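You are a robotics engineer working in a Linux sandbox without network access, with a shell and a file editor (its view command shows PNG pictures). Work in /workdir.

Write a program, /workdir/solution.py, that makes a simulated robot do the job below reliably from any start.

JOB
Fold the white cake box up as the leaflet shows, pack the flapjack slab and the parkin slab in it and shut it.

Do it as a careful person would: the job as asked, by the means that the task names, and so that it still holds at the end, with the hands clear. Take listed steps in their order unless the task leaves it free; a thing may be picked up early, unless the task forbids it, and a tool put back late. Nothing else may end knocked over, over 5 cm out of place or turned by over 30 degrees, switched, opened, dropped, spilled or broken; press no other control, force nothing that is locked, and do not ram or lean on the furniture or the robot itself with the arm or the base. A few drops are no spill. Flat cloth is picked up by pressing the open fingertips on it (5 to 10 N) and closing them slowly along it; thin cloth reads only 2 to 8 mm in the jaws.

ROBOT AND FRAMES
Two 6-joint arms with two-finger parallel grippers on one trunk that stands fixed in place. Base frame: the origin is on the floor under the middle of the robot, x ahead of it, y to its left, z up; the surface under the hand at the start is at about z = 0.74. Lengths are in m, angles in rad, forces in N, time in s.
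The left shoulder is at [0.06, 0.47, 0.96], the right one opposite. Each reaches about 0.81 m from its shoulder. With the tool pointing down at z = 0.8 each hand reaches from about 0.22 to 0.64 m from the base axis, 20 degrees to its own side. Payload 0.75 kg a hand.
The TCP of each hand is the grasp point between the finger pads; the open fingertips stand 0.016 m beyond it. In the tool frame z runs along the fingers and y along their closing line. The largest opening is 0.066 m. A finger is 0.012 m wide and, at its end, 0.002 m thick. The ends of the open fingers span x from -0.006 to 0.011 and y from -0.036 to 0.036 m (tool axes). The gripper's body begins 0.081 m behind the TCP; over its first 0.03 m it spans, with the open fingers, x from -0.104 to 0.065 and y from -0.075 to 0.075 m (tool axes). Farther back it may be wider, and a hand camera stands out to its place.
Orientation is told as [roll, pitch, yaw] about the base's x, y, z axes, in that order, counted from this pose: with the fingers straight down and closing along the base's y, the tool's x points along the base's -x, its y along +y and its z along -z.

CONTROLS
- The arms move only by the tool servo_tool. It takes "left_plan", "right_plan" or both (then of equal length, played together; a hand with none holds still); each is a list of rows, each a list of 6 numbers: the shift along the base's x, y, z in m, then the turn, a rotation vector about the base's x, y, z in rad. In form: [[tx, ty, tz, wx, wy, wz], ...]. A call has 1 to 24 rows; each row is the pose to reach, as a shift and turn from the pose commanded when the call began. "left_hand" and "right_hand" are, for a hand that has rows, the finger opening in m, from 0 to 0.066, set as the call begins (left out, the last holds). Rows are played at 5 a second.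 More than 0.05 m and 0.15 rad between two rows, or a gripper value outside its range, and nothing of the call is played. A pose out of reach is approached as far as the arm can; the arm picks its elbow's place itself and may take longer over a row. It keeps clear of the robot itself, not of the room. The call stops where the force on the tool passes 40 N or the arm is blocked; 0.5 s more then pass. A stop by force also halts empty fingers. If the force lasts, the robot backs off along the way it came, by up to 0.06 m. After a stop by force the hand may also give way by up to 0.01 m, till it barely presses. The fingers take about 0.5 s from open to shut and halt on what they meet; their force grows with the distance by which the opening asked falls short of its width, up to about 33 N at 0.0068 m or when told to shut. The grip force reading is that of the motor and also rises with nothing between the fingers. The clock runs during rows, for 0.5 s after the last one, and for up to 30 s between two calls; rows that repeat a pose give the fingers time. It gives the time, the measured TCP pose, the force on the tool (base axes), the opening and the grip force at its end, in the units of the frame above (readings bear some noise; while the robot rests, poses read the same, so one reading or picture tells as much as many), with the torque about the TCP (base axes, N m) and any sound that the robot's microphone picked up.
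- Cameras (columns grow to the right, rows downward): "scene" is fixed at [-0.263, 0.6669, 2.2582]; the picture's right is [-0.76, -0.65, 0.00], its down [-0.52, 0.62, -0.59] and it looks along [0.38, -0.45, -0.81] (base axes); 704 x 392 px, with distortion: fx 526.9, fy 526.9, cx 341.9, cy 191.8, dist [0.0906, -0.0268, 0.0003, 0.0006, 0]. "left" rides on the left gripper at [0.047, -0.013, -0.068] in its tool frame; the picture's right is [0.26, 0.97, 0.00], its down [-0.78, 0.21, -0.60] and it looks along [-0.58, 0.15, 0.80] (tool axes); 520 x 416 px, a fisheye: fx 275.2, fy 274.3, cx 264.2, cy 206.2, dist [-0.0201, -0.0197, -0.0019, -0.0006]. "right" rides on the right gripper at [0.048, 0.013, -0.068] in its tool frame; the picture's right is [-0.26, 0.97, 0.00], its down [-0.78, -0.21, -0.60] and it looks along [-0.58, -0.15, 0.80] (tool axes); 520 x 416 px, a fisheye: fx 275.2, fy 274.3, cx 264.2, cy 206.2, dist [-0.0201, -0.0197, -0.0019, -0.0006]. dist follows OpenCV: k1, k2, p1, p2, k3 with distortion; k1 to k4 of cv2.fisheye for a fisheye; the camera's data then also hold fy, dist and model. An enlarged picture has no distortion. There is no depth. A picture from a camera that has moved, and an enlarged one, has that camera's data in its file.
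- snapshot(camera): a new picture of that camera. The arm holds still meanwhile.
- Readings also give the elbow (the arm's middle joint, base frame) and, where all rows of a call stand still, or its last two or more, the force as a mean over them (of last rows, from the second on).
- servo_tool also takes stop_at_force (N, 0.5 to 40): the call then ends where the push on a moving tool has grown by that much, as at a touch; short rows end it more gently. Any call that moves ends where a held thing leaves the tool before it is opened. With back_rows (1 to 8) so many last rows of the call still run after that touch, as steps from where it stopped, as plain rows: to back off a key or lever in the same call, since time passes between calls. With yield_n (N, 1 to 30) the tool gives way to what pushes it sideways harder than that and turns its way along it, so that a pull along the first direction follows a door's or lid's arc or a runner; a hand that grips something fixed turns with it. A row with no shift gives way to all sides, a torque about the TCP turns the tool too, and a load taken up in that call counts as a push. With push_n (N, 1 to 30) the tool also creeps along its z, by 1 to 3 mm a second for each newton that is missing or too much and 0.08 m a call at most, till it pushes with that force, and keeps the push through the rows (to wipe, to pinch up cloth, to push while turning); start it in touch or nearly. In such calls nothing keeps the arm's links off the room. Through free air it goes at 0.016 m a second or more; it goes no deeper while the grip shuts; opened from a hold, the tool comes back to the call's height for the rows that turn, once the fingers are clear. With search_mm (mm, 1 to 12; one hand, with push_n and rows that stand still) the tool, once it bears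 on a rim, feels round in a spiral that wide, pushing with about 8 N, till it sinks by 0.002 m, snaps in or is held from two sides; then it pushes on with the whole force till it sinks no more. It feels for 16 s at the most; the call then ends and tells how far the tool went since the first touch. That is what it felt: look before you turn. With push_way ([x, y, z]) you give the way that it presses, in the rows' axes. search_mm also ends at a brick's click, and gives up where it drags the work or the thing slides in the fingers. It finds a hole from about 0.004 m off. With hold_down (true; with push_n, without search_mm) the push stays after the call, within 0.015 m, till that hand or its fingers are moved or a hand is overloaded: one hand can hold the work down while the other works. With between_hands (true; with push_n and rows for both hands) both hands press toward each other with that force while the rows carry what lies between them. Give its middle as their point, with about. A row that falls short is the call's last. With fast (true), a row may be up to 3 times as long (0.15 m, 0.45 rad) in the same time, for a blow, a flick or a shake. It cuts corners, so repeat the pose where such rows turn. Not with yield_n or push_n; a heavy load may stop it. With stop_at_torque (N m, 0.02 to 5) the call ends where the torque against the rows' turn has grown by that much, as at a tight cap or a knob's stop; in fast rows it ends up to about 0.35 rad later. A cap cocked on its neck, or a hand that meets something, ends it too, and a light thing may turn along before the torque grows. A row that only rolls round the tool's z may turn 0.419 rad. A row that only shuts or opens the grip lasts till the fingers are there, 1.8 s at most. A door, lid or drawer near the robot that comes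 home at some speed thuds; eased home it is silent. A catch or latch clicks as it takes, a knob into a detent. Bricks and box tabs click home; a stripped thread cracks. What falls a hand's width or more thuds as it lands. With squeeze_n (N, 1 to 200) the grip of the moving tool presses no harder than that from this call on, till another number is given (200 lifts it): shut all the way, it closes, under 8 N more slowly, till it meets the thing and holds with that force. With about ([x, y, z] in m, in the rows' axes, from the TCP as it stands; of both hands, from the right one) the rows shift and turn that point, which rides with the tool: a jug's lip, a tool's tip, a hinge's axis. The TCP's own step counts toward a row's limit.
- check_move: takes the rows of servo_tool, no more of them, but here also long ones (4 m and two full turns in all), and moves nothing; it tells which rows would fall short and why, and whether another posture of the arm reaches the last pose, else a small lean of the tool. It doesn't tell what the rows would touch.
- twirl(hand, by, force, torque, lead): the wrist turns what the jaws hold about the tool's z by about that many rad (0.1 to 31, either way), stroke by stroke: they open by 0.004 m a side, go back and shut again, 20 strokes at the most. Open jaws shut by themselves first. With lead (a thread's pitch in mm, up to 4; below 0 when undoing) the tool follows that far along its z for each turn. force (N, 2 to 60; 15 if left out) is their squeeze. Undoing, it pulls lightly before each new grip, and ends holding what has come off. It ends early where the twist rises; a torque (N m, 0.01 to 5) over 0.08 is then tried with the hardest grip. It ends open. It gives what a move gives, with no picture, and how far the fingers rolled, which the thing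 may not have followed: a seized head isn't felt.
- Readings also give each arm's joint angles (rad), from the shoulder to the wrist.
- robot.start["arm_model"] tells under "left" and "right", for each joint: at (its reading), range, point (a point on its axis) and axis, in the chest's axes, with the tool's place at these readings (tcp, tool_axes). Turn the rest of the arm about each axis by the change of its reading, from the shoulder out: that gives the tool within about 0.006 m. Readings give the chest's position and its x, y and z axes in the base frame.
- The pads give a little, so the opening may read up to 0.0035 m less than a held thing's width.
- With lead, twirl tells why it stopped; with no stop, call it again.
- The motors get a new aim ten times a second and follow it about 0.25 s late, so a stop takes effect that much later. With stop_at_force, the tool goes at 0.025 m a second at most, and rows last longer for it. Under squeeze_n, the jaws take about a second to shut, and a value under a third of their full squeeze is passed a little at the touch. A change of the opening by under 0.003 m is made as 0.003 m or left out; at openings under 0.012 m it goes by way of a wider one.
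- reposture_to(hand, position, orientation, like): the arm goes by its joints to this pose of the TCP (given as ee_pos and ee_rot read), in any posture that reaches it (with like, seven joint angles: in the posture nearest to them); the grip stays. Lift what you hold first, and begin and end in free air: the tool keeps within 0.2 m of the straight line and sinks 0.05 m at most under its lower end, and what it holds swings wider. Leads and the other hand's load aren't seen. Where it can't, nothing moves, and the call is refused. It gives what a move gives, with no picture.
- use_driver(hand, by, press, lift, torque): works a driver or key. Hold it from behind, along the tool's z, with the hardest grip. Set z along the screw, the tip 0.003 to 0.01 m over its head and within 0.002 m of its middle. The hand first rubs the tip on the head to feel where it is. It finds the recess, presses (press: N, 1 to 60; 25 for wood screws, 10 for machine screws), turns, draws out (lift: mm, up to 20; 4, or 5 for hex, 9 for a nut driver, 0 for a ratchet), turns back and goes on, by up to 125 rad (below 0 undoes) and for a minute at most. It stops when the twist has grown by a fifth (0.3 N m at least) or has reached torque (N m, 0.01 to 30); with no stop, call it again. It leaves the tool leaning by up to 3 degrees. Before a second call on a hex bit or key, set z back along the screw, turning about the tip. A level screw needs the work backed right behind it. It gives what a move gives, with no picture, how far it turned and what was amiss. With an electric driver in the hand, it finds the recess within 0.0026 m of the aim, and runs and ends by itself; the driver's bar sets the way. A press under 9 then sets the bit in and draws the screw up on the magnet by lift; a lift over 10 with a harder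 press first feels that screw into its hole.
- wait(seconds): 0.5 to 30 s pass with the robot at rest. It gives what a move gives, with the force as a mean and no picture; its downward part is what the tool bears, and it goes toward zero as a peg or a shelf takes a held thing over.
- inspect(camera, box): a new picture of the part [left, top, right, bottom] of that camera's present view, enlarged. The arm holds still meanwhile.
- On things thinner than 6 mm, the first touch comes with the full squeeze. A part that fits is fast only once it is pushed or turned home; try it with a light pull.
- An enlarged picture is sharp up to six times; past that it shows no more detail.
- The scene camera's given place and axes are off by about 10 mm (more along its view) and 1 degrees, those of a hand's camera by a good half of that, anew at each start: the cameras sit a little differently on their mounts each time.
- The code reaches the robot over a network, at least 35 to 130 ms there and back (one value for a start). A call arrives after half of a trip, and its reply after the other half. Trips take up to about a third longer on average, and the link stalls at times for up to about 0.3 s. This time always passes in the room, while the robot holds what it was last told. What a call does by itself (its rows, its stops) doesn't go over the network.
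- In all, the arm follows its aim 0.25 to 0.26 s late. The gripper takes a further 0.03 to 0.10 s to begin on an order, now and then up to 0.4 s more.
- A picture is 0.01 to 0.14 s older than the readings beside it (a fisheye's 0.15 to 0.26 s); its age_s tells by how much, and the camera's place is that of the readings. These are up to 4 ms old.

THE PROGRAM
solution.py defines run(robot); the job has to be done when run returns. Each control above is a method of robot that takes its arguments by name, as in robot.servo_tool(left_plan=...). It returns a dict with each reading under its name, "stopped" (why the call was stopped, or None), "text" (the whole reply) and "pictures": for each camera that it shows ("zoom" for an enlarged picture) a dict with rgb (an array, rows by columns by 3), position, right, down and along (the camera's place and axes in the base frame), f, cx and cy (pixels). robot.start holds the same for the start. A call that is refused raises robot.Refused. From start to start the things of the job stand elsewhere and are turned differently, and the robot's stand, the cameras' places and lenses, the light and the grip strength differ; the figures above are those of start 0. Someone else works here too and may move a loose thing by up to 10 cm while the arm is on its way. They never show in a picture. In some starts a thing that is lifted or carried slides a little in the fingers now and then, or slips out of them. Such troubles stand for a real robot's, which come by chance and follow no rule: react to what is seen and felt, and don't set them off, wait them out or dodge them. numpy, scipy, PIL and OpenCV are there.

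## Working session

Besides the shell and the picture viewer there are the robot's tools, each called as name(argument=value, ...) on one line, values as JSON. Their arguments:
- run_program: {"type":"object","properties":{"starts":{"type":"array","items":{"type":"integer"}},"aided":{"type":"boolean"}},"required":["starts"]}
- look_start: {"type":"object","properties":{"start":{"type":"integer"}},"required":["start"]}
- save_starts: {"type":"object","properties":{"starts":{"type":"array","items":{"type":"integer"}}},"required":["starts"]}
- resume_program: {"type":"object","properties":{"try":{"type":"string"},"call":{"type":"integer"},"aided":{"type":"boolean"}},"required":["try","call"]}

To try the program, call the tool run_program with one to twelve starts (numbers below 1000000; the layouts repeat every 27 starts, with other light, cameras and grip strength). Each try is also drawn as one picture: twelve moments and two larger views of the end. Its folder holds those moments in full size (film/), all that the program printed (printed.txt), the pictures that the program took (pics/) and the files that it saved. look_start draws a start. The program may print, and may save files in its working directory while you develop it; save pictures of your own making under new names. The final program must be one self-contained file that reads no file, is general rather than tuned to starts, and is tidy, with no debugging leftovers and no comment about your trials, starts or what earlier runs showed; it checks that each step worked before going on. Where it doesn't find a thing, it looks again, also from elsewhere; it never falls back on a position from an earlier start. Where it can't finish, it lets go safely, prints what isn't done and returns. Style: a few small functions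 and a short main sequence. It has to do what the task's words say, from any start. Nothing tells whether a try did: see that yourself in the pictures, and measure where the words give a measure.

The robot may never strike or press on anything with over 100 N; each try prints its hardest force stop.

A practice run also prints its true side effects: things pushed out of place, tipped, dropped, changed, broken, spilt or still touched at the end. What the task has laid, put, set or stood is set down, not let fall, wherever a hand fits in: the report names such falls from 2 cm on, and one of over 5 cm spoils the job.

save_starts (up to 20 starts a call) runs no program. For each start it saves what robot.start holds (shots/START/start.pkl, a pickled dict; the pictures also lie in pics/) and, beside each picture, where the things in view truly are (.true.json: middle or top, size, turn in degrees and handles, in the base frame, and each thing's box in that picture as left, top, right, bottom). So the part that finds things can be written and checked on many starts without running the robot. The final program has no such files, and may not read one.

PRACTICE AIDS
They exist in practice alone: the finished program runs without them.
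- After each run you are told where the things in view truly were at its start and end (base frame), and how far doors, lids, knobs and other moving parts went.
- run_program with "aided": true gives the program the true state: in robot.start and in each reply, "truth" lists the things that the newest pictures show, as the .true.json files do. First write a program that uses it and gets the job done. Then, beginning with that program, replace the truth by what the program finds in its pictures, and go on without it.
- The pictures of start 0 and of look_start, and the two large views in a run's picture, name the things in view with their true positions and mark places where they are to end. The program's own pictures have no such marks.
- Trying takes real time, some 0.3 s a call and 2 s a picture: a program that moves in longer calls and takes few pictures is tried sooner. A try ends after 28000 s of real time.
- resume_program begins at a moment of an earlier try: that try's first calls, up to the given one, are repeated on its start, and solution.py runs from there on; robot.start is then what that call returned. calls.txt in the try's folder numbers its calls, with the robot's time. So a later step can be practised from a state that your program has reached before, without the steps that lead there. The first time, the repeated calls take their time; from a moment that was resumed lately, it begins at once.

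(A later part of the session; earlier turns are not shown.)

run_program(starts=[45,47,5,52,23,13,15,17,19,21,1,26], aided=true)

```text
start 45: the program ran to its end; ended at 1297 s after 693 calls; force stops 0; side effects: none; picture: runs/058_start45/film.png
truly, at the start (base frame, m): white cake box middle [0.441, -0.113, 0.741], turned 65.0 degrees; flapjack slab middle [0.501, -0.369, 0.75], turned -59.0 degrees; white cake box inside top [0.439, -0.112, 0.743], turned 65.0 degrees; parkin slab middle [0.355, 0.343, 0.75], turned -2.0 degrees; white cake box left front ear middle [0.489, -0.252, 0.741], turned to -0.0 degrees (shut 90.0, open 0.0); white cake box left side middle [0.396, -0.209, 0.741], turned to 0.0 degrees (shut 90.0, open 0.0); white cake box right lid wing middle [0.3, 0.058, 0.741], turned to 0.0 degrees (shut 90.0, open 0.0); white cake box front wall middle [0.532, -0.156, 0.741], turned to -0.0 degrees (shut 90.0, open 0.0); white cake box wall top middle [0.557, -0.167, 0.741], turned to 0.0 degrees (shut 90.0, open 0.0); white cake box right back ear middle [0.395, 0.025, 0.741], turned to 0.0 degrees (shut 90.0, open 0.0); white cake box inner wall middle [0.581, -0.179, 0.741], turned to 0.0 degrees (shut 90.0, open 0.0); white cake box left back ear middle [0.305, -0.166, 0.741], turned to 0.0 degrees (shut 90.0, open 0.0); white cake box lid middle [0.263, -0.03, 0.741], turned to -0.0 degrees (shut 90.0, open 0.0); white cake box back wall middle [0.349, -0.07, 0.741], turned to -0.0 degrees (shut 90.0, open 0.0); white cake box lid flap middle [0.18, 0.009, 0.741], turned to -0.0 degrees (shut 90.0, open 0.0); white cake box right side middle [0.485, -0.017, 0.741], turned to -0.0 degrees (shut 90.0, open 0.0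)
truly, at the end (base frame, m): white cake box middle [0.362, 0.017, 0.741], turned 12.0 degrees; white cake box back wall middle [0.346, 0.093, 0.766], turned to 87.6 degrees (shut 90.0, open 0.0); white cake box wall top middle [0.376, -0.055, 0.79], turned to 89.9 degrees (shut 90.0, open 0.0); white cake box front wall middle [0.377, -0.059, 0.766], turned to 89.4 degrees (shut 90.0, open 0.0); white cake box inner wall middle [0.376, -0.052, 0.766], turned to 89.2 degrees (shut 90.0, open 0.0); white cake box lid middle [0.36, 0.024, 0.786], turned to 95.0 degrees (shut 90.0, open 0.0); white cake box right side middle [0.442, 0.033, 0.766], turned to 89.7 degrees (shut 90.0, open 0.0); white cake box left lid wing middle [0.288, 0.007, 0.768], turned to 98.5 degrees (shut 90.0, open 0.0); white cake box left side middle [0.282, 0.0, 0.766], turned to 89.7 degrees (shut 90.0, open 0.0)
truly, parts that move: white cake box left front ear turns from 90 (shut) to 0 (open) degrees: -0 at the start, -17.9 to 139 on the way, 89.6 at the end; white cake box left side turns from 90 (shut) to 0 (open) degrees: 0 at the start, 0 to 142.6 on the way, 89.7 at the end; white cake box right lid wing turns from 90 (shut) to 0 (open) degrees: 0 at the start, 0 to 171.4 on the way, 100.5 at the end; white cake box front wall turns from 90 (shut) to 0 (open) degrees: -0 at the start, -0 to 90.6 on the way, 89.4 at the end; white cake box wall top turns from 90 (shut) to 0 (open) degrees: 0 at the start, 0 to 98.2 on the way, 89.9 at the end; white cake box right back ear turns from 90 (shut) to 0 (open) degrees: 0 at the start, -16.2 to 163.9 on the way, 89.5 at the end; white cake box inner wall turns from 90 (shut) to 0 (open) degrees: 0 at the start, 0 to 108.8 on the way,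 89.2 at the end; white cake box left back ear turns from 90 (shut) to 0 (open) degrees: 0 at the start, -17.8 to 152.6 on the way, 89.5 at the end

start 47: the program ran to its end; ended at 1325 s after 719 calls; force stops 0; side effects: none; picture: runs/058_start47/film.png
truly, at the start (base frame, m): white cake box middle [0.47, -0.097, 0.741], turned 19.0 degrees; flapjack slab middle [0.564, -0.347, 0.75], turned -44.0 degrees; white cake box inside top [0.469, -0.095, 0.743], turned 19.0 degrees; parkin slab middle [0.467, 0.346, 0.75], turned -61.0 degrees; white cake box left lid wing middle [0.315, 0.06, 0.741], turned to 0.0 degrees (shut 90.0, open 0.0); white cake box lid flap middle [0.376, 0.175, 0.741], turned to 0.0 degrees (shut 90.0, open 0.0); white cake box lid middle [0.406, 0.089, 0.741], turned to 0.0 degrees (shut 90.0, open 0.0); white cake box left front ear middle [0.403, -0.228, 0.741], turned to -0.0 degrees (shut 90.0, open 0.0); white cake box left side middle [0.37, -0.131, 0.741], turned to -0.0 degrees (shut 90.0, open 0.0); white cake box left back ear middle [0.337, -0.037, 0.741], turned to 0.0 degrees (shut 90.0, open 0.0); white cake box back wall middle [0.437, -0.002, 0.741], turned to -0.0 degrees (shut 90.0, open 0.0); white cake box front wall middle [0.503, -0.192, 0.741], turned to -0.0 degrees (shut 90.0, open 0.0); white cake box right lid wing middle [0.495, 0.122, 0.741], turned to 0.0 degrees (shut 90.0, open 0.0); white cake box wall top middle [0.511, -0.218, 0.741], turned to -0.0 degrees (shut 90.0, open 0.0); white cake box inner wall middle [0.52, -0.244, 0.741], turned to 0.0 degrees (shut 90.0, open 0.0); white cake box right back ear middle [0.537, 0.032, 0.741], turned to 0.0 degrees (shut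 90.0, open 0.0)
truly, at the end (base frame, m): white cake box back wall middle [0.389, 0.089, 0.766], turned to 87.6 degrees (shut 90.0, open 0.0); white cake box wall top middle [0.41, -0.06, 0.79], turned to 89.8 degrees (shut 90.0, open 0.0); white cake box front wall middle [0.41, -0.064, 0.766], turned to 89.4 degrees (shut 90.0, open 0.0); white cake box inner wall middle [0.409, -0.057, 0.766], turned to 89.3 degrees (shut 90.0, open 0.0); white cake box lid middle [0.399, 0.019, 0.786], turned to 95.0 degrees (shut 90.0, open 0.0); white cake box left side middle [0.319, 0.001, 0.766], turned to 89.8 degrees (shut 90.0, open 0.0); white cake box right side middle [0.48, 0.024, 0.766], turned to 89.8 degrees (shut 90.0, open 0.0)
truly, parts that move: white cake box left lid wing turns from 90 (shut) to 0 (open) degrees: 0 at the start, 0 to 164.8 on the way, 96.6 at the end; white cake box lid flap turns from 90 (shut) to 0 (open) degrees: 0 at the start, 0 to 130.6 on the way, 84.7 at the end; white cake box lid turns from 90 (shut) to 0 (open) degrees: 0 at the start, -0.5 to 95.2 on the way, 95 at the end; white cake box left front ear turns from 90 (shut) to 0 (open) degrees: -0 at the start, -17 to 141.4 on the way, 89.6 at the end; white cake box left side turns from 90 (shut) to 0 (open) degrees: -0 at the start, -0 to 142.3 on the way, 89.8 at the end; white cake box left back ear turns from 90 (shut) to 0 (open) degrees: 0 at the start, -16.9 to 156.5 on the way, 89.4 at the end; white cake box back wall turns from 90 (shut) to 0 (open) degrees: -0 at the start, -0.2 to 91.4 on the way, 87.6 at the end; white cake box front wall turns from 90 (shut) to 0 (open) degrees: -0 at the start, -0 to 90.5 on the way, 89.4 at the end

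start 5: the program ran to its end; ended at 1258 s after 671 calls; force stops 0; side effects: none; picture: runs/058_start5/film.png
truly, at the start (base frame, m): white cake box middle [0.473, -0.015, 0.741], turned -8.0 degrees; flapjack slab middle [0.458, -0.288, 0.75], turned -129.0 degrees; white cake box inside top [0.474, -0.013, 0.743], turned -8.0 degrees; parkin slab middle [0.383, 0.352, 0.75], turned 42.0 degrees; white cake box left back ear middle [0.383, 0.099, 0.741], turned to 0.0 degrees (shut 90.0, open 0.0); white cake box left lid wing middle [0.407, 0.196, 0.741], turned to 0.0 degrees (shut 90.0, open 0.0); white cake box left side middle [0.369, 0.0, 0.741], turned to -0.0 degrees (shut 90.0, open 0.0); white cake box back wall middle [0.488, 0.085, 0.741], turned to -0.0 degrees (shut 90.0, open 0.0); white cake box lid middle [0.501, 0.179, 0.741], turned to 0.0 degrees (shut 90.0, open 0.0); white cake box left front ear middle [0.354, -0.101, 0.741], turned to -0.0 degrees (shut 90.0, open 0.0); white cake box lid flap middle [0.514, 0.269, 0.741], turned to 0.0 degrees (shut 90.0, open 0.0); white cake box wall top middle [0.455, -0.142, 0.741], turned to -0.0 degrees (shut 90.0, open 0.0); white cake box front wall middle [0.459, -0.115, 0.741], turned to -0.0 degrees (shut 90.0, open 0.0); white cake box inner wall middle [0.451, -0.169, 0.741], turned to 0.0 degrees (shut 90.0, open 0.0); white cake box right back ear middle [0.592, 0.069, 0.741], turned to 0.0 degrees (shut 90.0, open 0.0); white cake box right lid wing middle [0.596, 0.169, 0.741], turned to 0.0 degrees (shut 90.0, open 0.0)
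truly, at the end (base frame, m): white cake box wall top middle [0.364, -0.058, 0.79], turned to 89.0 degrees (shut 90.0, open 0.0); white cake box back wall middle [0.333, 0.09, 0.766], turned to 87.6 degrees (shut 90.0, open 0.0); white cake box front wall middle [0.365, -0.061, 0.766], turned to 89.4 degrees (shut 90.0, open 0.0); white cake box inner wall middle [0.363, -0.054, 0.766], turned to 90.2 degrees (shut 90.0, open 0.0); white cake box lid middle [0.348, 0.021, 0.786], turned to 95.0 degrees (shut 90.0, open 0.0); white cake box right side middle [0.429, 0.031, 0.766], turned to 89.7 degrees (shut 90.0, open 0.0); white cake box left side middle [0.269, -0.003, 0.766], turned to 89.7 degrees (shut 90.0, open 0.0)
truly, parts that move: white cake box left back ear turns from 90 (shut) to 0 (open) degrees: 0 at the start, -20.1 to 154.8 on the way, 89.7 at the end; white cake box left lid wing turns from 90 (shut) to 0 (open) degrees: 0 at the start, 0 to 171 on the way, 100.1 at the end; white cake box left side turns from 90 (shut) to 0 (open) degrees: -0 at the start, -0 to 143.4 on the way, 89.7 at the end; white cake box back wall turns from 90 (shut) to 0 (open) degrees: -0 at the start, -0.8 to 90.6 on the way, 87.6 at the end; white cake box lid turns from 90 (shut) to 0 (open) degrees: 0 at the start, -0.2 to 95.1 on the way, 95 at the end; white cake box left front ear turns from 90 (shut) to 0 (open) degrees: -0 at the start, -20.1 to 135.8 on the way, 89.6 at the end; white cake box lid flap turns from 90 (shut) to 0 (open) degrees: 0 at the start, 0 to 114.4 on the way, 84.7 at the end; white cake box wall top turns from 90 (shut) to 0 (open) degrees: -0 at the start, -0 to 97.6 on the way, 89 at the end

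start 52: the program ran to its end; ended at 1204 s after 643 calls; force stops 0; side effects: none; picture: runs/058_start52/film.png
truly, at the start (base frame, m): white cake box middle [0.317, 0.057, 0.741], turned -160.0 degrees; flapjack slab middle [0.496, -0.327, 0.75], turned 169.0 degrees; white cake box inside top [0.317, 0.055, 0.743], turned -160.0 degrees; parkin slab middle [0.431, 0.324, 0.75], turned 2.0 degrees; white cake box back wall middle [0.352, -0.038, 0.741], turned to -0.0 degrees (shut 90.0, open 0.0); white cake box lid middle [0.385, -0.127, 0.741], turned to 0.0 degrees (shut 90.0, open 0.0); white cake box front wall middle [0.281, 0.151, 0.741], turned to -0.0 degrees (shut 90.0, open 0.0); white cake box wall top middle [0.272, 0.177, 0.741], turned to -0.0 degrees (shut 90.0, open 0.0); white cake box right lid wing middle [0.297, -0.163, 0.741], turned to 0.0 degrees (shut 90.0, open 0.0); white cake box right back ear middle [0.253, -0.074, 0.741], turned to 0.0 degrees (shut 90.0, open 0.0); white cake box inner wall middle [0.263, 0.202, 0.741], turned to 0.0 degrees (shut 90.0, open 0.0); white cake box left front ear middle [0.38, 0.189, 0.741], turned to -0.0 degrees (shut 90.0, open 0.0); white cake box left lid wing middle [0.475, -0.097, 0.741], turned to 0.0 degrees (shut 90.0, open 0.0); white cake box left side middle [0.416, 0.093, 0.741], turned to -0.0 degrees (shut 90.0, open 0.0); white cake box left back ear middle [0.45, -0.001, 0.741], turned to 0.0 degrees (shut 90.0, open 0.0); white cake box lid flap middle [0.416, -0.213, 0.741], turned to 0.0 degrees (shut 90.0, open 0.0)
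truly, at the end (base frame, m): white cake box middle [0.345, 0.02, 0.741], turned -179.0 degrees; white cake box inside top [0.345, 0.018, 0.743], turned -179.0 degrees; white cake box wall top middle [0.344, 0.093, 0.79], turned to 89.1 degrees (shut 90.0, open 0.0); white cake box front wall middle [0.344, 0.097, 0.766], turned to 89.4 degrees (shut 90.0, open 0.0); white cake box inner wall middle [0.344, 0.09, 0.766], turned to 90.0 degrees (shut 90.0, open 0.0); white cake box lid flap middle [0.344, 0.085, 0.77], turned to 87.0 degrees (shut 90.0, open 0.0); white cake box back wall middle [0.346, -0.058, 0.766], turned to 87.4 degrees (shut 90.0, open 0.0); white cake box lid middle [0.345, 0.013, 0.789], turned to 92.6 degrees (shut 90.0, open 0.0); white cake box right lid wing middle [0.27, 0.015, 0.771], turned to 97.2 degrees (shut 90.0, open 0.0); white cake box right side middle [0.263, 0.018, 0.766], turned to 89.7 degrees (shut 90.0, open 0.0); white cake box left side middle [0.427, 0.021, 0.766], turned to 89.7 degrees (shut 90.0, open 0.0)
truly, parts that move: white cake box back wall turns from 90 (shut) to 0 (open) degrees: -0 at the start, -0.2 to 90.8 on the way, 87.4 at the end; white cake box lid turns from 90 (shut) to 0 (open) degrees: 0 at the start, -0.3 to 95.1 on the way, 92.6 at the end; white cake box front wall turns from 90 (shut) to 0 (open) degrees: -0 at the start, -0 to 90.5 on the way, 89.4 at the end; white cake box wall top turns from 90 (shut) to 0 (open) degrees: -0 at the start, -0 to 97.5 on the way, 89.1 at the end; white cake box right lid wing turns from 90 (shut) to 0 (open) degrees: 0 at the start, 0 to 165 on the way, 97.2 at the end; white cake box right back ear turns from 90 (shut) to 0 (open) degrees: 0 at the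 start, -15.3 to 157.3 on the way, 90 at the end; white cake box inner wall turns from 90 (shut) to 0 (open) degrees: 0 at the start, 0 to 108.4 on the way, 90 at the end; white cake box left front ear turns from 90 (shut) to 0 (open) degrees: -0 at the start, -18.9 to 137.9 on the way, 89.6 at the end

start 23: the program ran to its end; ended at 1312 s after 695 calls; force stops 0; side effects: none; picture: runs/058_start23/film.png
truly, at the start (base frame, m): white cake box middle [0.316, -0.016, 0.741], turned -27.0 degrees; flapjack slab middle [0.494, -0.253, 0.75], turned 76.0 degrees; white cake box inside top [0.317, -0.015, 0.743], turned -27.0 degrees; parkin slab middle [0.251, 0.413, 0.75], turned -105.0 degrees; white cake box front wall middle [0.271, -0.106, 0.741], turned to -0.0 degrees (shut 90.0, open 0.0); white cake box right front ear middle [0.365, -0.155, 0.741], turned to -0.0 degrees (shut 90.0, open 0.0); white cake box wall top middle [0.259, -0.131, 0.741], turned to -0.0 degrees (shut 90.0, open 0.0); white cake box right side middle [0.411, -0.063, 0.741], turned to -0.0 degrees (shut 90.0, open 0.0); white cake box inner wall middle [0.247, -0.155, 0.741], turned to 0.0 degrees (shut 90.0, open 0.0); white cake box left front ear middle [0.176, -0.06, 0.741], turned to -0.0 degrees (shut 90.0, open 0.0); white cake box left side middle [0.222, 0.031, 0.741], turned to -0.0 degrees (shut 90.0, open 0.0); white cake box right back ear middle [0.456, 0.026, 0.741], turned to 0.0 degrees (shut 90.0, open 0.0); white cake box back wall middle [0.362, 0.074, 0.741], turned to -0.0 degrees (shut 90.0, open 0.0); white cake box left back ear middle [0.267, 0.121, 0.741], turned to 0.0 degrees (shut 90.0, open 0.0); white cake box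 left lid wing middle [0.321, 0.205, 0.741], turned to 0.0 degrees (shut 90.0, open 0.0); white cake box lid middle [0.404, 0.159, 0.741], turned to 0.0 degrees (shut 90.0, open 0.0)
truly, at the end (base frame, m): white cake box wall top middle [0.34, -0.091, 0.79], turned to 90.0 degrees (shut 90.0, open 0.0); white cake box front wall middle [0.339, -0.094, 0.766], turned to 89.4 degrees (shut 90.0, open 0.0); white cake box inner wall middle [0.34, -0.087, 0.766], turned to 89.2 degrees (shut 90.0, open 0.0); white cake box lid flap middle [0.34, -0.083, 0.768], turned to 86.4 degrees (shut 90.0, open 0.0); white cake box back wall middle [0.341, 0.06, 0.766], turned to 87.5 degrees (shut 90.0, open 0.0); white cake box lid middle [0.341, -0.01, 0.789], turned to 93.3 degrees (shut 90.0, open 0.0); white cake box left lid wing middle [0.266, -0.012, 0.77], turned to 97.1 degrees (shut 90.0, open 0.0); white cake box left side middle [0.259, -0.016, 0.766], turned to 89.8 degrees (shut 90.0, open 0.0); white cake box right side middle [0.422, -0.018, 0.766], turned to 89.7 degrees (shut 90.0, open 0.0)
truly, parts that move: white cake box front wall turns from 90 (shut) to 0 (open) degrees: -0 at the start, -0 to 90.6 on the way, 89.4 at the end; white cake box right front ear turns from 90 (shut) to 0 (open) degrees: -0 at the start, -14.8 to 142.6 on the way, 89.6 at the end; white cake box wall top turns from 90 (shut) to 0 (open) degrees: -0 at the start, -0 to 97.7 on the way, 90 at the end; white cake box right side turns from 90 (shut) to 0 (open) degrees: -0 at the start, -0 to 141.6 on the way, 89.7 at the end; white cake box inner wall turns from 90 (shut) to 0 (open) degrees: 0 at the start, 0 to 107.7 on the way, 89.2 at the end; white cake box left front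 ear turns from 90 (shut) to 0 (open) degrees: -0 at the start, -24 to 142.1 on the way, 89.6 at the end; white cake box left side turns from 90 (shut) to 0 (open) degrees: -0 at the start, -0 to 144.8 on the way, 89.8 at the end; white cake box right back ear turns from 90 (shut) to 0 (open) degrees: 0 at the start, -14.8 to 160.4 on the way, 90 at the end

start 13: the program ran to its end; ended at 1254 s after 686 calls; force stops 0; side effects: none; picture: runs/058_start13/film.png
truly, at the start (base frame, m): white cake box middle [0.496, -0.027, 0.741], turned 5.0 degrees; flapjack slab middle [0.422, -0.357, 0.75], turned -164.0 degrees; white cake box inside top [0.496, -0.025, 0.743], turned 5.0 degrees; parkin slab middle [0.362, 0.371, 0.75], turned 34.0 degrees; white cake box left front ear middle [0.401, -0.139, 0.741], turned to -0.0 degrees (shut 90.0, open 0.0); white cake box left side middle [0.391, -0.037, 0.741], turned to -0.0 degrees (shut 90.0, open 0.0); white cake box wall top middle [0.508, -0.154, 0.741], turned to -0.0 degrees (shut 90.0, open 0.0); white cake box front wall middle [0.506, -0.127, 0.741], turned to -0.0 degrees (shut 90.0, open 0.0); white cake box inner wall middle [0.511, -0.181, 0.741], turned to 0.0 degrees (shut 90.0, open 0.0); white cake box left lid wing middle [0.382, 0.163, 0.741], turned to 0.0 degrees (shut 90.0, open 0.0); white cake box left back ear middle [0.382, 0.063, 0.741], turned to 0.0 degrees (shut 90.0, open 0.0); white cake box right front ear middle [0.611, -0.119, 0.741], turned to -0.0 degrees (shut 90.0, open 0.0); white cake box lid middle [0.478, 0.169, 0.741], turned to 0.0 degrees (shut 90.0, open 0.0); white cake box back wall middle [0.487, 0.074, 0.741], turned to -0.0 degrees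 (shut 90.0, open 0.0); white cake box right side middle [0.601, -0.017, 0.741], turned to -0.0 degrees (shut 90.0, open 0.0); white cake box lid flap middle [0.469, 0.259, 0.741], turned to 0.0 degrees (shut 90.0, open 0.0)
truly, at the end (base frame, m): white cake box wall top middle [0.336, -0.094, 0.79], turned to 88.8 degrees (shut 90.0, open 0.0); white cake box front wall middle [0.336, -0.097, 0.766], turned to 89.4 degrees (shut 90.0, open 0.0); white cake box inner wall middle [0.336, -0.09, 0.766], turned to 90.3 degrees (shut 90.0, open 0.0); white cake box back wall middle [0.335, 0.057, 0.766], turned to 87.6 degrees (shut 90.0, open 0.0); white cake box lid middle [0.336, -0.013, 0.787], turned to 94.3 degrees (shut 90.0, open 0.0); white cake box left side middle [0.254, -0.02, 0.766], turned to 89.7 degrees (shut 90.0, open 0.0); white cake box right side middle [0.417, -0.02, 0.766], turned to 89.7 degrees (shut 90.0, open 0.0)
truly, parts that move: white cake box left front ear turns from 90 (shut) to 0 (open) degrees: -0 at the start, -22.2 to 141.8 on the way, 89.6 at the end; white cake box left side turns from 90 (shut) to 0 (open) degrees: -0 at the start, -0 to 144.2 on the way, 89.7 at the end; white cake box wall top turns from 90 (shut) to 0 (open) degrees: -0 at the start, -0 to 97.4 on the way, 88.8 at the end; white cake box front wall turns from 90 (shut) to 0 (open) degrees: -0 at the start, -0 to 90.5 on the way, 89.4 at the end; white cake box inner wall turns from 90 (shut) to 0 (open) degrees: 0 at the start, 0 to 108.6 on the way, 90.3 at the end; white cake box left lid wing turns from 90 (shut) to 0 (open) degrees: 0 at the start, 0 to 166 on the way, 97.5 at the end; white cake box left back ear turns from 90 (shut) to 0 (open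) degrees: 0 at the start, -22.1 to 154.4 on the way, 89.9 at the end; white cake box right front ear turns from 90 (shut) to 0 (open) degrees: -0 at the start, -16.5 to 137.2 on the way, 89.6 at the end

start 15: the program ran to its end; ended at 1253 s after 648 calls; force stops 0; side effects: none; picture: runs/058_start15/film.png
truly, at the start (base frame, m): white cake box middle [0.435, -0.028, 0.741], turned 126.0 degrees; flapjack slab middle [0.34, -0.464, 0.75], turned 83.0 degrees; white cake box inside top [0.433, -0.03, 0.743], turned 126.0 degrees; parkin slab middle [0.453, 0.281, 0.75], turned 63.0 degrees; white cake box right side middle [0.372, 0.056, 0.741], turned to 0.0 degrees (shut 90.0, open 0.0); white cake box right back ear middle [0.292, -0.003, 0.741], turned to 0.0 degrees (shut 90.0, open 0.0); white cake box right front ear middle [0.454, 0.117, 0.741], turned to -0.0 degrees (shut 90.0, open 0.0); white cake box back wall middle [0.354, -0.088, 0.741], turned to -0.0 degrees (shut 90.0, open 0.0); white cake box front wall middle [0.516, 0.031, 0.741], turned to -0.0 degrees (shut 90.0, open 0.0); white cake box right lid wing middle [0.218, -0.07, 0.741], turned to 0.0 degrees (shut 90.0, open 0.0); white cake box wall top middle [0.538, 0.048, 0.741], turned to -0.0 degrees (shut 90.0, open 0.0); white cake box lid middle [0.277, -0.145, 0.741], turned to 0.0 degrees (shut 90.0, open 0.0); white cake box left lid wing middle [0.331, -0.224, 0.741], turned to 0.0 degrees (shut 90.0, open 0.0); white cake box inner wall middle [0.56, 0.064, 0.741], turned to 0.0 degrees (shut 90.0, open 0.0); white cake box left back ear middle [0.417, -0.173, 0.741], turned to 0.0 degrees (shut 90.0, open 0.0); white cake box lid flap middle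 [0.204, -0.199, 0.741], turned to 0.0 degrees (shut 90.0, open 0.0)
truly, at the end (base frame, m): white cake box middle [0.346, 0.027, 0.741], turned -180.0 degrees; white cake box wall top middle [0.345, 0.101, 0.79], turned to 87.2 degrees (shut 90.0, open 0.0); white cake box front wall middle [0.345, 0.104, 0.766], turned to 89.4 degrees (shut 90.0, open 0.0); white cake box lid flap middle [0.345, 0.092, 0.771], turned to 87.7 degrees (shut 90.0, open 0.0); white cake box inner wall middle [0.345, 0.097, 0.766], turned to 91.9 degrees (shut 90.0, open 0.0); white cake box back wall middle [0.346, -0.051, 0.766], turned to 87.5 degrees (shut 90.0, open 0.0); white cake box lid middle [0.346, 0.02, 0.79], turned to 91.9 degrees (shut 90.0, open 0.0); white cake box right side middle [0.264, 0.026, 0.766], turned to 89.7 degrees (shut 90.0, open 0.0); white cake box left side middle [0.427, 0.028, 0.766], turned to 89.7 degrees (shut 90.0, open 0.0)
truly, parts that move: white cake box right side turns from 90 (shut) to 0 (open) degrees: 0 at the start, 0 to 144.8 on the way, 89.7 at the end; white cake box right back ear turns from 90 (shut) to 0 (open) degrees: 0 at the start, -24.1 to 155.4 on the way, 91.2 at the end; white cake box right front ear turns from 90 (shut) to 0 (open) degrees: -0 at the start, -24.1 to 141.1 on the way, 89.6 at the end; white cake box back wall turns from 90 (shut) to 0 (open) degrees: -0 at the start, -0 to 90.6 on the way, 87.5 at the end; white cake box front wall turns from 90 (shut) to 0 (open) degrees: -0 at the start, -0 to 90.5 on the way, 89.4 at the end; white cake box right lid wing turns from 90 (shut) to 0 (open) degrees: 0 at the start, 0 to 168.1 on the way, 98.9 at the end; white cake box wall top turns from 90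 (shut) to 0 (open) degrees: -0 at the start, -0 to 96.9 on the way, 87.2 at the end; white cake box lid turns from 90 (shut) to 0 (open) degrees: 0 at the start, -0.3 to 94.2 on the way, 91.9 at the end

start 17: the program ran to its end; ended at 1304 s after 682 calls; force stops 0; side effects: none; picture: runs/058_start17/film.png
truly, at the start (base frame, m): white cake box middle [0.289, -0.017, 0.741], turned -8.0 degrees; flapjack slab middle [0.438, -0.259, 0.75], turned -165.0 degrees; white cake box inside top [0.289, -0.015, 0.743], turned -8.0 degrees; parkin slab middle [0.489, 0.399, 0.75], turned 82.0 degrees; white cake box lid middle [0.317, 0.177, 0.741], turned to 0.0 degrees (shut 90.0, open 0.0); white cake box back wall middle [0.303, 0.083, 0.741], turned to -0.0 degrees (shut 90.0, open 0.0); white cake box right lid wing middle [0.412, 0.166, 0.741], turned to 0.0 degrees (shut 90.0, open 0.0); white cake box front wall middle [0.274, -0.117, 0.741], turned to -0.0 degrees (shut 90.0, open 0.0); white cake box right back ear middle [0.407, 0.067, 0.741], turned to 0.0 degrees (shut 90.0, open 0.0); white cake box left lid wing middle [0.223, 0.194, 0.741], turned to 0.0 degrees (shut 90.0, open 0.0); white cake box wall top middle [0.27, -0.144, 0.741], turned to -0.0 degrees (shut 90.0, open 0.0); white cake box lid flap middle [0.33, 0.267, 0.741], turned to 0.0 degrees (shut 90.0, open 0.0); white cake box left back ear middle [0.199, 0.097, 0.741], turned to 0.0 degrees (shut 90.0, open 0.0); white cake box inner wall middle [0.266, -0.171, 0.741], turned to 0.0 degrees (shut 90.0, open 0.0); white cake box left front ear middle [0.169, -0.103, 0.741], turned to -0.0 degrees (shut 90.0, open 0.0); white cake box right front ear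 middle [0.378, -0.134, 0.741], turned to -0.0 degrees (shut 90.0, open 0.0)
truly, at the end (base frame, m): white cake box inside top [0.342, -0.015, 0.743], turned 0.0 degrees; white cake box wall top middle [0.342, -0.09, 0.79], turned to 89.8 degrees (shut 90.0, open 0.0); white cake box front wall middle [0.342, -0.094, 0.766], turned to 89.4 degrees (shut 90.0, open 0.0); white cake box inner wall middle [0.342, -0.087, 0.766], turned to 89.3 degrees (shut 90.0, open 0.0); white cake box back wall middle [0.342, 0.061, 0.766], turned to 87.6 degrees (shut 90.0, open 0.0); white cake box lid middle [0.342, -0.01, 0.788], turned to 93.6 degrees (shut 90.0, open 0.0); white cake box left lid wing middle [0.267, -0.013, 0.77], turned to 96.6 degrees (shut 90.0, open 0.0); white cake box left side middle [0.26, -0.017, 0.766], turned to 89.7 degrees (shut 90.0, open 0.0); white cake box right side middle [0.424, -0.017, 0.766], turned to 89.7 degrees (shut 90.0, open 0.0); box leaflet middle [0.671, 0.132, 0.873], turned -96.0 degrees
truly, parts that move: white cake box lid turns from 90 (shut) to 0 (open) degrees: 0 at the start, -0.4 to 93.7 on the way, 93.6 at the end; white cake box back wall turns from 90 (shut) to 0 (open) degrees: -0 at the start, -0.2 to 90.6 on the way, 87.6 at the end; white cake box right lid wing turns from 90 (shut) to 0 (open) degrees: 0 at the start, 0 to 170.6 on the way, 100.4 at the end; white cake box front wall turns from 90 (shut) to 0 (open) degrees: -0 at the start, -0 to 90.5 on the way, 89.4 at the end; white cake box right back ear turns from 90 (shut) to 0 (open) degrees: 0 at the start, -18.8 to 154.5 on the way, 90.1 at the end; white cake box left lid wing turns from 90 (shut) to 0 (open) degrees: 0 at the start, 0 to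 164.4 on the way, 96.6 at the end; white cake box wall top turns from 90 (shut) to 0 (open) degrees: -0 at the start, -0 to 97.5 on the way, 89.8 at the end; white cake box lid flap turns from 90 (shut) to 0 (open) degrees: 0 at the start, 0 to 121 on the way, 86.1 at the end

start 19: the program ran to its end; ended at 1220 s after 661 calls; force stops 0; side effects: none; picture: runs/058_start19/film.png
truly, at the start (base frame, m): white cake box middle [0.347, 0.102, 0.741], turned 23.0 degrees; flapjack slab middle [0.358, -0.249, 0.75], turned -88.0 degrees; white cake box inside top [0.347, 0.104, 0.743], turned 23.0 degrees; parkin slab middle [0.522, 0.364, 0.75], turned 152.0 degrees; white cake box left front ear middle [0.291, -0.034, 0.741], turned to -0.0 degrees (shut 90.0, open 0.0); white cake box left side middle [0.25, 0.06, 0.741], turned to -0.0 degrees (shut 90.0, open 0.0); white cake box wall top middle [0.398, -0.015, 0.741], turned to -0.0 degrees (shut 90.0, open 0.0); white cake box front wall middle [0.387, 0.01, 0.741], turned to -0.0 degrees (shut 90.0, open 0.0); white cake box inner wall middle [0.409, -0.04, 0.741], turned to 0.0 degrees (shut 90.0, open 0.0); white cake box back wall middle [0.307, 0.195, 0.741], turned to -0.0 degrees (shut 90.0, open 0.0); white cake box right back ear middle [0.404, 0.236, 0.741], turned to 0.0 degrees (shut 90.0, open 0.0); white cake box lid middle [0.269, 0.282, 0.741], turned to 0.0 degrees (shut 90.0, open 0.0); white cake box right lid wing middle [0.355, 0.323, 0.741], turned to 0.0 degrees (shut 90.0, open 0.0); white cake box right side middle [0.444, 0.144, 0.741], turned to -0.0 degrees (shut 90.0, open 0.0); white cake box left back ear middle [0.211, 0.152, 0.741], turned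 to 0.0 degrees (shut 90.0, open 0.0); white cake box left lid wing middle [0.181, 0.247, 0.741], turned to 0.0 degrees (shut 90.0, open 0.0)
truly, at the end (base frame, m): white cake box wall top middle [0.344, -0.092, 0.79], turned to 89.2 degrees (shut 90.0, open 0.0); white cake box front wall middle [0.344, -0.095, 0.766], turned to 89.4 degrees (shut 90.0, open 0.0); white cake box lid flap middle [0.345, -0.084, 0.771], turned to 87.3 degrees (shut 90.0, open 0.0); white cake box inner wall middle [0.345, -0.088, 0.766], turned to 90.0 degrees (shut 90.0, open 0.0); white cake box back wall middle [0.346, 0.059, 0.766], turned to 87.4 degrees (shut 90.0, open 0.0); white cake box lid middle [0.345, -0.011, 0.79], turned to 92.3 degrees (shut 90.0, open 0.0); white cake box left lid wing middle [0.272, -0.014, 0.772], turned to 101.2 degrees (shut 90.0, open 0.0); white cake box left side middle [0.264, -0.017, 0.766], turned to 89.7 degrees (shut 90.0, open 0.0); white cake box right side middle [0.427, -0.019, 0.766], turned to 89.7 degrees (shut 90.0, open 0.0)
truly, parts that move: white cake box left front ear turns from 90 (shut) to 0 (open) degrees: -0 at the start, -21.4 to 141.8 on the way, 89.6 at the end; white cake box left side turns from 90 (shut) to 0 (open) degrees: -0 at the start, -0 to 143.8 on the way, 89.7 at the end; white cake box wall top turns from 90 (shut) to 0 (open) degrees: -0 at the start, -0 to 97.7 on the way, 89.2 at the end; white cake box front wall turns from 90 (shut) to 0 (open) degrees: -0 at the start, -0 to 90.5 on the way, 89.4 at the end; white cake box inner wall turns from 90 (shut) to 0 (open) degrees: 0 at the start, 0 to 108.3 on the way, 90 at the end; white cake box back wall turns from 90 (shut) to 0 (open)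 degrees: -0 at the start, -0.8 to 90.6 on the way, 87.4 at the end; white cake box right back ear turns from 90 (shut) to 0 (open) degrees: 0 at the start, -24.7 to 160.6 on the way, 89.7 at the end; white cake box lid turns from 90 (shut) to 0 (open) degrees: 0 at the start, -0.6 to 95.1 on the way, 92.3 at the end

start 21: the program ran to its end; ended at 1303 s after 704 calls; force stops 0; side effects: none; picture: runs/058_start21/film.png
truly, at the start (base frame, m): white cake box middle [0.382, 0.065, 0.741], turned 130.0 degrees; flapjack slab middle [0.51, -0.345, 0.75], turned 52.0 degrees; white cake box inside top [0.381, 0.064, 0.743], turned 130.0 degrees; parkin slab middle [0.407, 0.456, 0.75], turned 51.0 degrees; white cake box left back ear middle [0.373, -0.08, 0.741], turned to 0.0 degrees (shut 90.0, open 0.0); white cake box left lid wing middle [0.29, -0.136, 0.741], turned to 0.0 degrees (shut 90.0, open 0.0); white cake box back wall middle [0.305, 0.0, 0.741], turned to -0.0 degrees (shut 90.0, open 0.0); white cake box lid middle [0.232, -0.061, 0.741], turned to -0.0 degrees (shut 90.0, open 0.0); white cake box left side middle [0.45, -0.016, 0.741], turned to -0.0 degrees (shut 90.0, open 0.0); white cake box lid flap middle [0.162, -0.119, 0.741], turned to -0.0 degrees (shut 90.0, open 0.0); white cake box right side middle [0.315, 0.146, 0.741], turned to 0.0 degrees (shut 90.0, open 0.0); white cake box right front ear middle [0.393, 0.212, 0.741], turned to -0.0 degrees (shut 90.0, open 0.0); white cake box right lid wing middle [0.168, 0.01, 0.741], turned to 0.0 degrees (shut 90.0, open 0.0); white cake box right back ear middle [0.238, 0.082, 0.741], turned to 0.0 degrees (shut 90.0, open 0.0); white cake box front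 wall middle [0.46, 0.129, 0.741], turned to -0.0 degrees (shut 90.0, open 0.0); white cake box wall top middle [0.481, 0.147, 0.741], turned to -0.0 degrees (shut 90.0, open 0.0)
truly, at the end (base frame, m): white cake box wall top middle [0.343, 0.087, 0.79], turned to 89.3 degrees (shut 90.0, open 0.0); white cake box front wall middle [0.343, 0.091, 0.766], turned to 89.4 degrees (shut 90.0, open 0.0); white cake box inner wall middle [0.343, 0.084, 0.766], turned to 89.9 degrees (shut 90.0, open 0.0); white cake box back wall middle [0.342, -0.064, 0.766], turned to 87.6 degrees (shut 90.0, open 0.0); white cake box lid middle [0.342, 0.007, 0.787], turned to 94.5 degrees (shut 90.0, open 0.0); white cake box right side middle [0.261, 0.014, 0.766], turned to 89.7 degrees (shut 90.0, open 0.0); white cake box left side middle [0.424, 0.013, 0.766], turned to 89.7 degrees (shut 90.0, open 0.0)
truly, parts that move: white cake box left back ear turns from 90 (shut) to 0 (open) degrees: 0 at the start, -21.2 to 158.8 on the way, 90.3 at the end; white cake box left lid wing turns from 90 (shut) to 0 (open) degrees: 0 at the start, 0 to 167.8 on the way, 98.4 at the end; white cake box back wall turns from 90 (shut) to 0 (open) degrees: -0 at the start, -0.3 to 91.4 on the way, 87.6 at the end; white cake box lid turns from 90 (shut) to 0 (open) degrees: -0 at the start, -0.3 to 94.5 on the way, 94.5 at the end; white cake box left side turns from 90 (shut) to 0 (open) degrees: -0 at the start, -0 to 143.8 on the way, 89.7 at the end; white cake box lid flap turns from 90 (shut) to 0 (open) degrees: -0 at the start, -0 to 114.7 on the way, 85.2 at the end; white cake box right side turns from 90 (shut) to 0 (open) degrees: 0 at the start, 0 to 141.3 on the way,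 89.7 at the end; white cake box right front ear turns from 90 (shut) to 0 (open) degrees: -0 at the start, -14.1 to 144.7 on the way, 89.6 at the end

start 1: the program ran to its end; ended at 1335 s after 724 calls; force stops 0; side effects: none; picture: runs/058_start1/film.png
truly, at the start (base frame, m): white cake box middle [0.4, 0.031, 0.741], turned 39.0 degrees; flapjack slab middle [0.385, -0.275, 0.75], turned -132.0 degrees; white cake box inside top [0.399, 0.032, 0.743], turned 39.0 degrees; parkin slab middle [0.304, 0.388, 0.75], turned 114.0 degrees; white cake box right back ear middle [0.42, 0.175, 0.741], turned to 0.0 degrees (shut 90.0, open 0.0); white cake box right lid wing middle [0.35, 0.246, 0.741], turned to 0.0 degrees (shut 90.0, open 0.0); white cake box back wall middle [0.337, 0.109, 0.741], turned to -0.0 degrees (shut 90.0, open 0.0); white cake box lid middle [0.277, 0.184, 0.741], turned to -0.0 degrees (shut 90.0, open 0.0); white cake box right side middle [0.482, 0.096, 0.741], turned to -0.0 degrees (shut 90.0, open 0.0); white cake box left side middle [0.317, -0.035, 0.741], turned to 0.0 degrees (shut 90.0, open 0.0); white cake box lid flap middle [0.221, 0.255, 0.741], turned to 0.0 degrees (shut 90.0, open 0.0); white cake box left front ear middle [0.381, -0.115, 0.741], turned to -0.0 degrees (shut 90.0, open 0.0); white cake box left back ear middle [0.255, 0.043, 0.741], turned to 0.0 degrees (shut 90.0, open 0.0); white cake box left lid wing middle [0.201, 0.127, 0.741], turned to 0.0 degrees (shut 90.0, open 0.0); white cake box right front ear middle [0.546, 0.016, 0.741], turned to -0.0 degrees (shut 90.0, open 0.0); white cake box front wall middle [0.462, -0.048, 0.741], turned to -0.0 degrees (shut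 90.0, open 0.0)
truly, at the end (base frame, m): white cake box inside top [0.341, -0.017, 0.743], turned 0.0 degrees; white cake box wall top middle [0.341, -0.092, 0.79], turned to 90.0 degrees (shut 90.0, open 0.0); white cake box front wall middle [0.341, -0.095, 0.766], turned to 89.4 degrees (shut 90.0, open 0.0); white cake box inner wall middle [0.341, -0.088, 0.766], turned to 89.2 degrees (shut 90.0, open 0.0); white cake box back wall middle [0.341, 0.059, 0.766], turned to 87.6 degrees (shut 90.0, open 0.0); white cake box lid middle [0.341, -0.012, 0.787], turned to 94.5 degrees (shut 90.0, open 0.0); white cake box right side middle [0.423, -0.018, 0.766], turned to 89.7 degrees (shut 90.0, open 0.0); white cake box left side middle [0.259, -0.019, 0.766], turned to 89.7 degrees (shut 90.0, open 0.0); white cake box left lid wing middle [0.266, -0.014, 0.769], turned to 96.1 degrees (shut 90.0, open 0.0)
truly, parts that move: white cake box right back ear turns from 90 (shut) to 0 (open) degrees: 0 at the start, -17.5 to 160.8 on the way, 90.2 at the end; white cake box right lid wing turns from 90 (shut) to 0 (open) degrees: 0 at the start, 0 to 164.7 on the way, 96.4 at the end; white cake box back wall turns from 90 (shut) to 0 (open) degrees: -0 at the start, -0.1 to 90.6 on the way, 87.6 at the end; white cake box lid turns from 90 (shut) to 0 (open) degrees: -0 at the start, -0.6 to 94.9 on the way, 94.5 at the end; white cake box right side turns from 90 (shut) to 0 (open) degrees: -0 at the start, -0 to 142.5 on the way, 89.7 at the end; white cake box left side turns from 90 (shut) to 0 (open) degrees: 0 at the start, 0 to 142.6 on the way, 89.7 at the end; white cake box lid flap turns from 90 (shut) to 0 (open) degrees: 0 at the start, 0 to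 114.9 on the way, 85.2 at the end; white cake box left front ear turns from 90 (shut) to 0 (open) degrees: -0 at the start, -17.8 to 145.2 on the way, 89.6 at the end

start 26: the program ran to its end; ended at 1184 s after 624 calls; force stops 0; side effects: none; picture: runs/058_start26/film.png
truly, at the start (base frame, m): white cake box middle [0.353, 0.007, 0.741], turned 170.0 degrees; flapjack slab middle [0.55, -0.246, 0.75], turned -137.0 degrees; white cake box inside top [0.352, 0.005, 0.743], turned 170.0 degrees; parkin slab middle [0.32, 0.476, 0.75], turned 157.0 degrees; white cake box inner wall middle [0.379, 0.159, 0.741], turned to 0.0 degrees (shut 90.0, open 0.0); white cake box wall top middle [0.375, 0.133, 0.741], turned to -0.0 degrees (shut 90.0, open 0.0); white cake box back wall middle [0.335, -0.093, 0.741], turned to -0.0 degrees (shut 90.0, open 0.0); white cake box left front ear middle [0.474, 0.09, 0.741], turned to -0.0 degrees (shut 90.0, open 0.0); white cake box front wall middle [0.37, 0.106, 0.741], turned to -0.0 degrees (shut 90.0, open 0.0); white cake box left back ear middle [0.439, -0.11, 0.741], turned to 0.0 degrees (shut 90.0, open 0.0); white cake box right back ear middle [0.232, -0.074, 0.741], turned to 0.0 degrees (shut 90.0, open 0.0); white cake box lid middle [0.319, -0.187, 0.741], turned to 0.0 degrees (shut 90.0, open 0.0); white cake box left side middle [0.457, -0.011, 0.741], turned to -0.0 degrees (shut 90.0, open 0.0); white cake box right side middle [0.249, 0.025, 0.741], turned to -0.0 degrees (shut 90.0, open 0.0); white cake box left lid wing middle [0.413, -0.206, 0.741], turned to 0.0 degrees (shut 90.0, open 0.0); white cake box right lid wing middle [0.225, -0.173, 0.741], turned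 to 0.0 degrees (shut 90.0, open 0.0)
truly, at the end (base frame, m): white cake box wall top middle [0.343, 0.097, 0.79], turned to 89.0 degrees (shut 90.0, open 0.0); white cake box front wall middle [0.343, 0.1, 0.766], turned to 89.4 degrees (shut 90.0, open 0.0); white cake box inner wall middle [0.343, 0.093, 0.766], turned to 90.1 degrees (shut 90.0, open 0.0); white cake box lid flap middle [0.343, 0.088, 0.768], turned to 86.4 degrees (shut 90.0, open 0.0); white cake box back wall middle [0.342, -0.055, 0.766], turned to 87.5 degrees (shut 90.0, open 0.0); white cake box lid middle [0.342, 0.016, 0.788], turned to 93.2 degrees (shut 90.0, open 0.0); white cake box right side middle [0.261, 0.024, 0.766], turned to 89.7 degrees (shut 90.0, open 0.0); white cake box left side middle [0.424, 0.023, 0.766], turned to 89.7 degrees (shut 90.0, open 0.0)
truly, parts that move: white cake box inner wall turns from 90 (shut) to 0 (open) degrees: 0 at the start, 0 to 107.7 on the way, 90.1 at the end; white cake box wall top turns from 90 (shut) to 0 (open) degrees: -0 at the start, -0 to 98.2 on the way, 89 at the end; white cake box back wall turns from 90 (shut) to 0 (open) degrees: -0 at the start, -1 to 90.6 on the way, 87.5 at the end; white cake box left front ear turns from 90 (shut) to 0 (open) degrees: -0 at the start, -23.4 to 139.2 on the way, 89.6 at the end; white cake box front wall turns from 90 (shut) to 0 (open) degrees: -0 at the start, -0 to 90.5 on the way, 89.4 at the end; white cake box left back ear turns from 90 (shut) to 0 (open) degrees: 0 at the start, -23.3 to 159.7 on the way, 90.5 at the end; white cake box right back ear turns from 90 (shut) to 0 (open) degrees: 0 at the start, -13.4 to 157 on the way, 90.6 at the end; white cake box lid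 turns from 90 (shut) to 0 (open) degrees: 0 at the start, -0.2 to 93.3 on the way, 93.2 at the end
```

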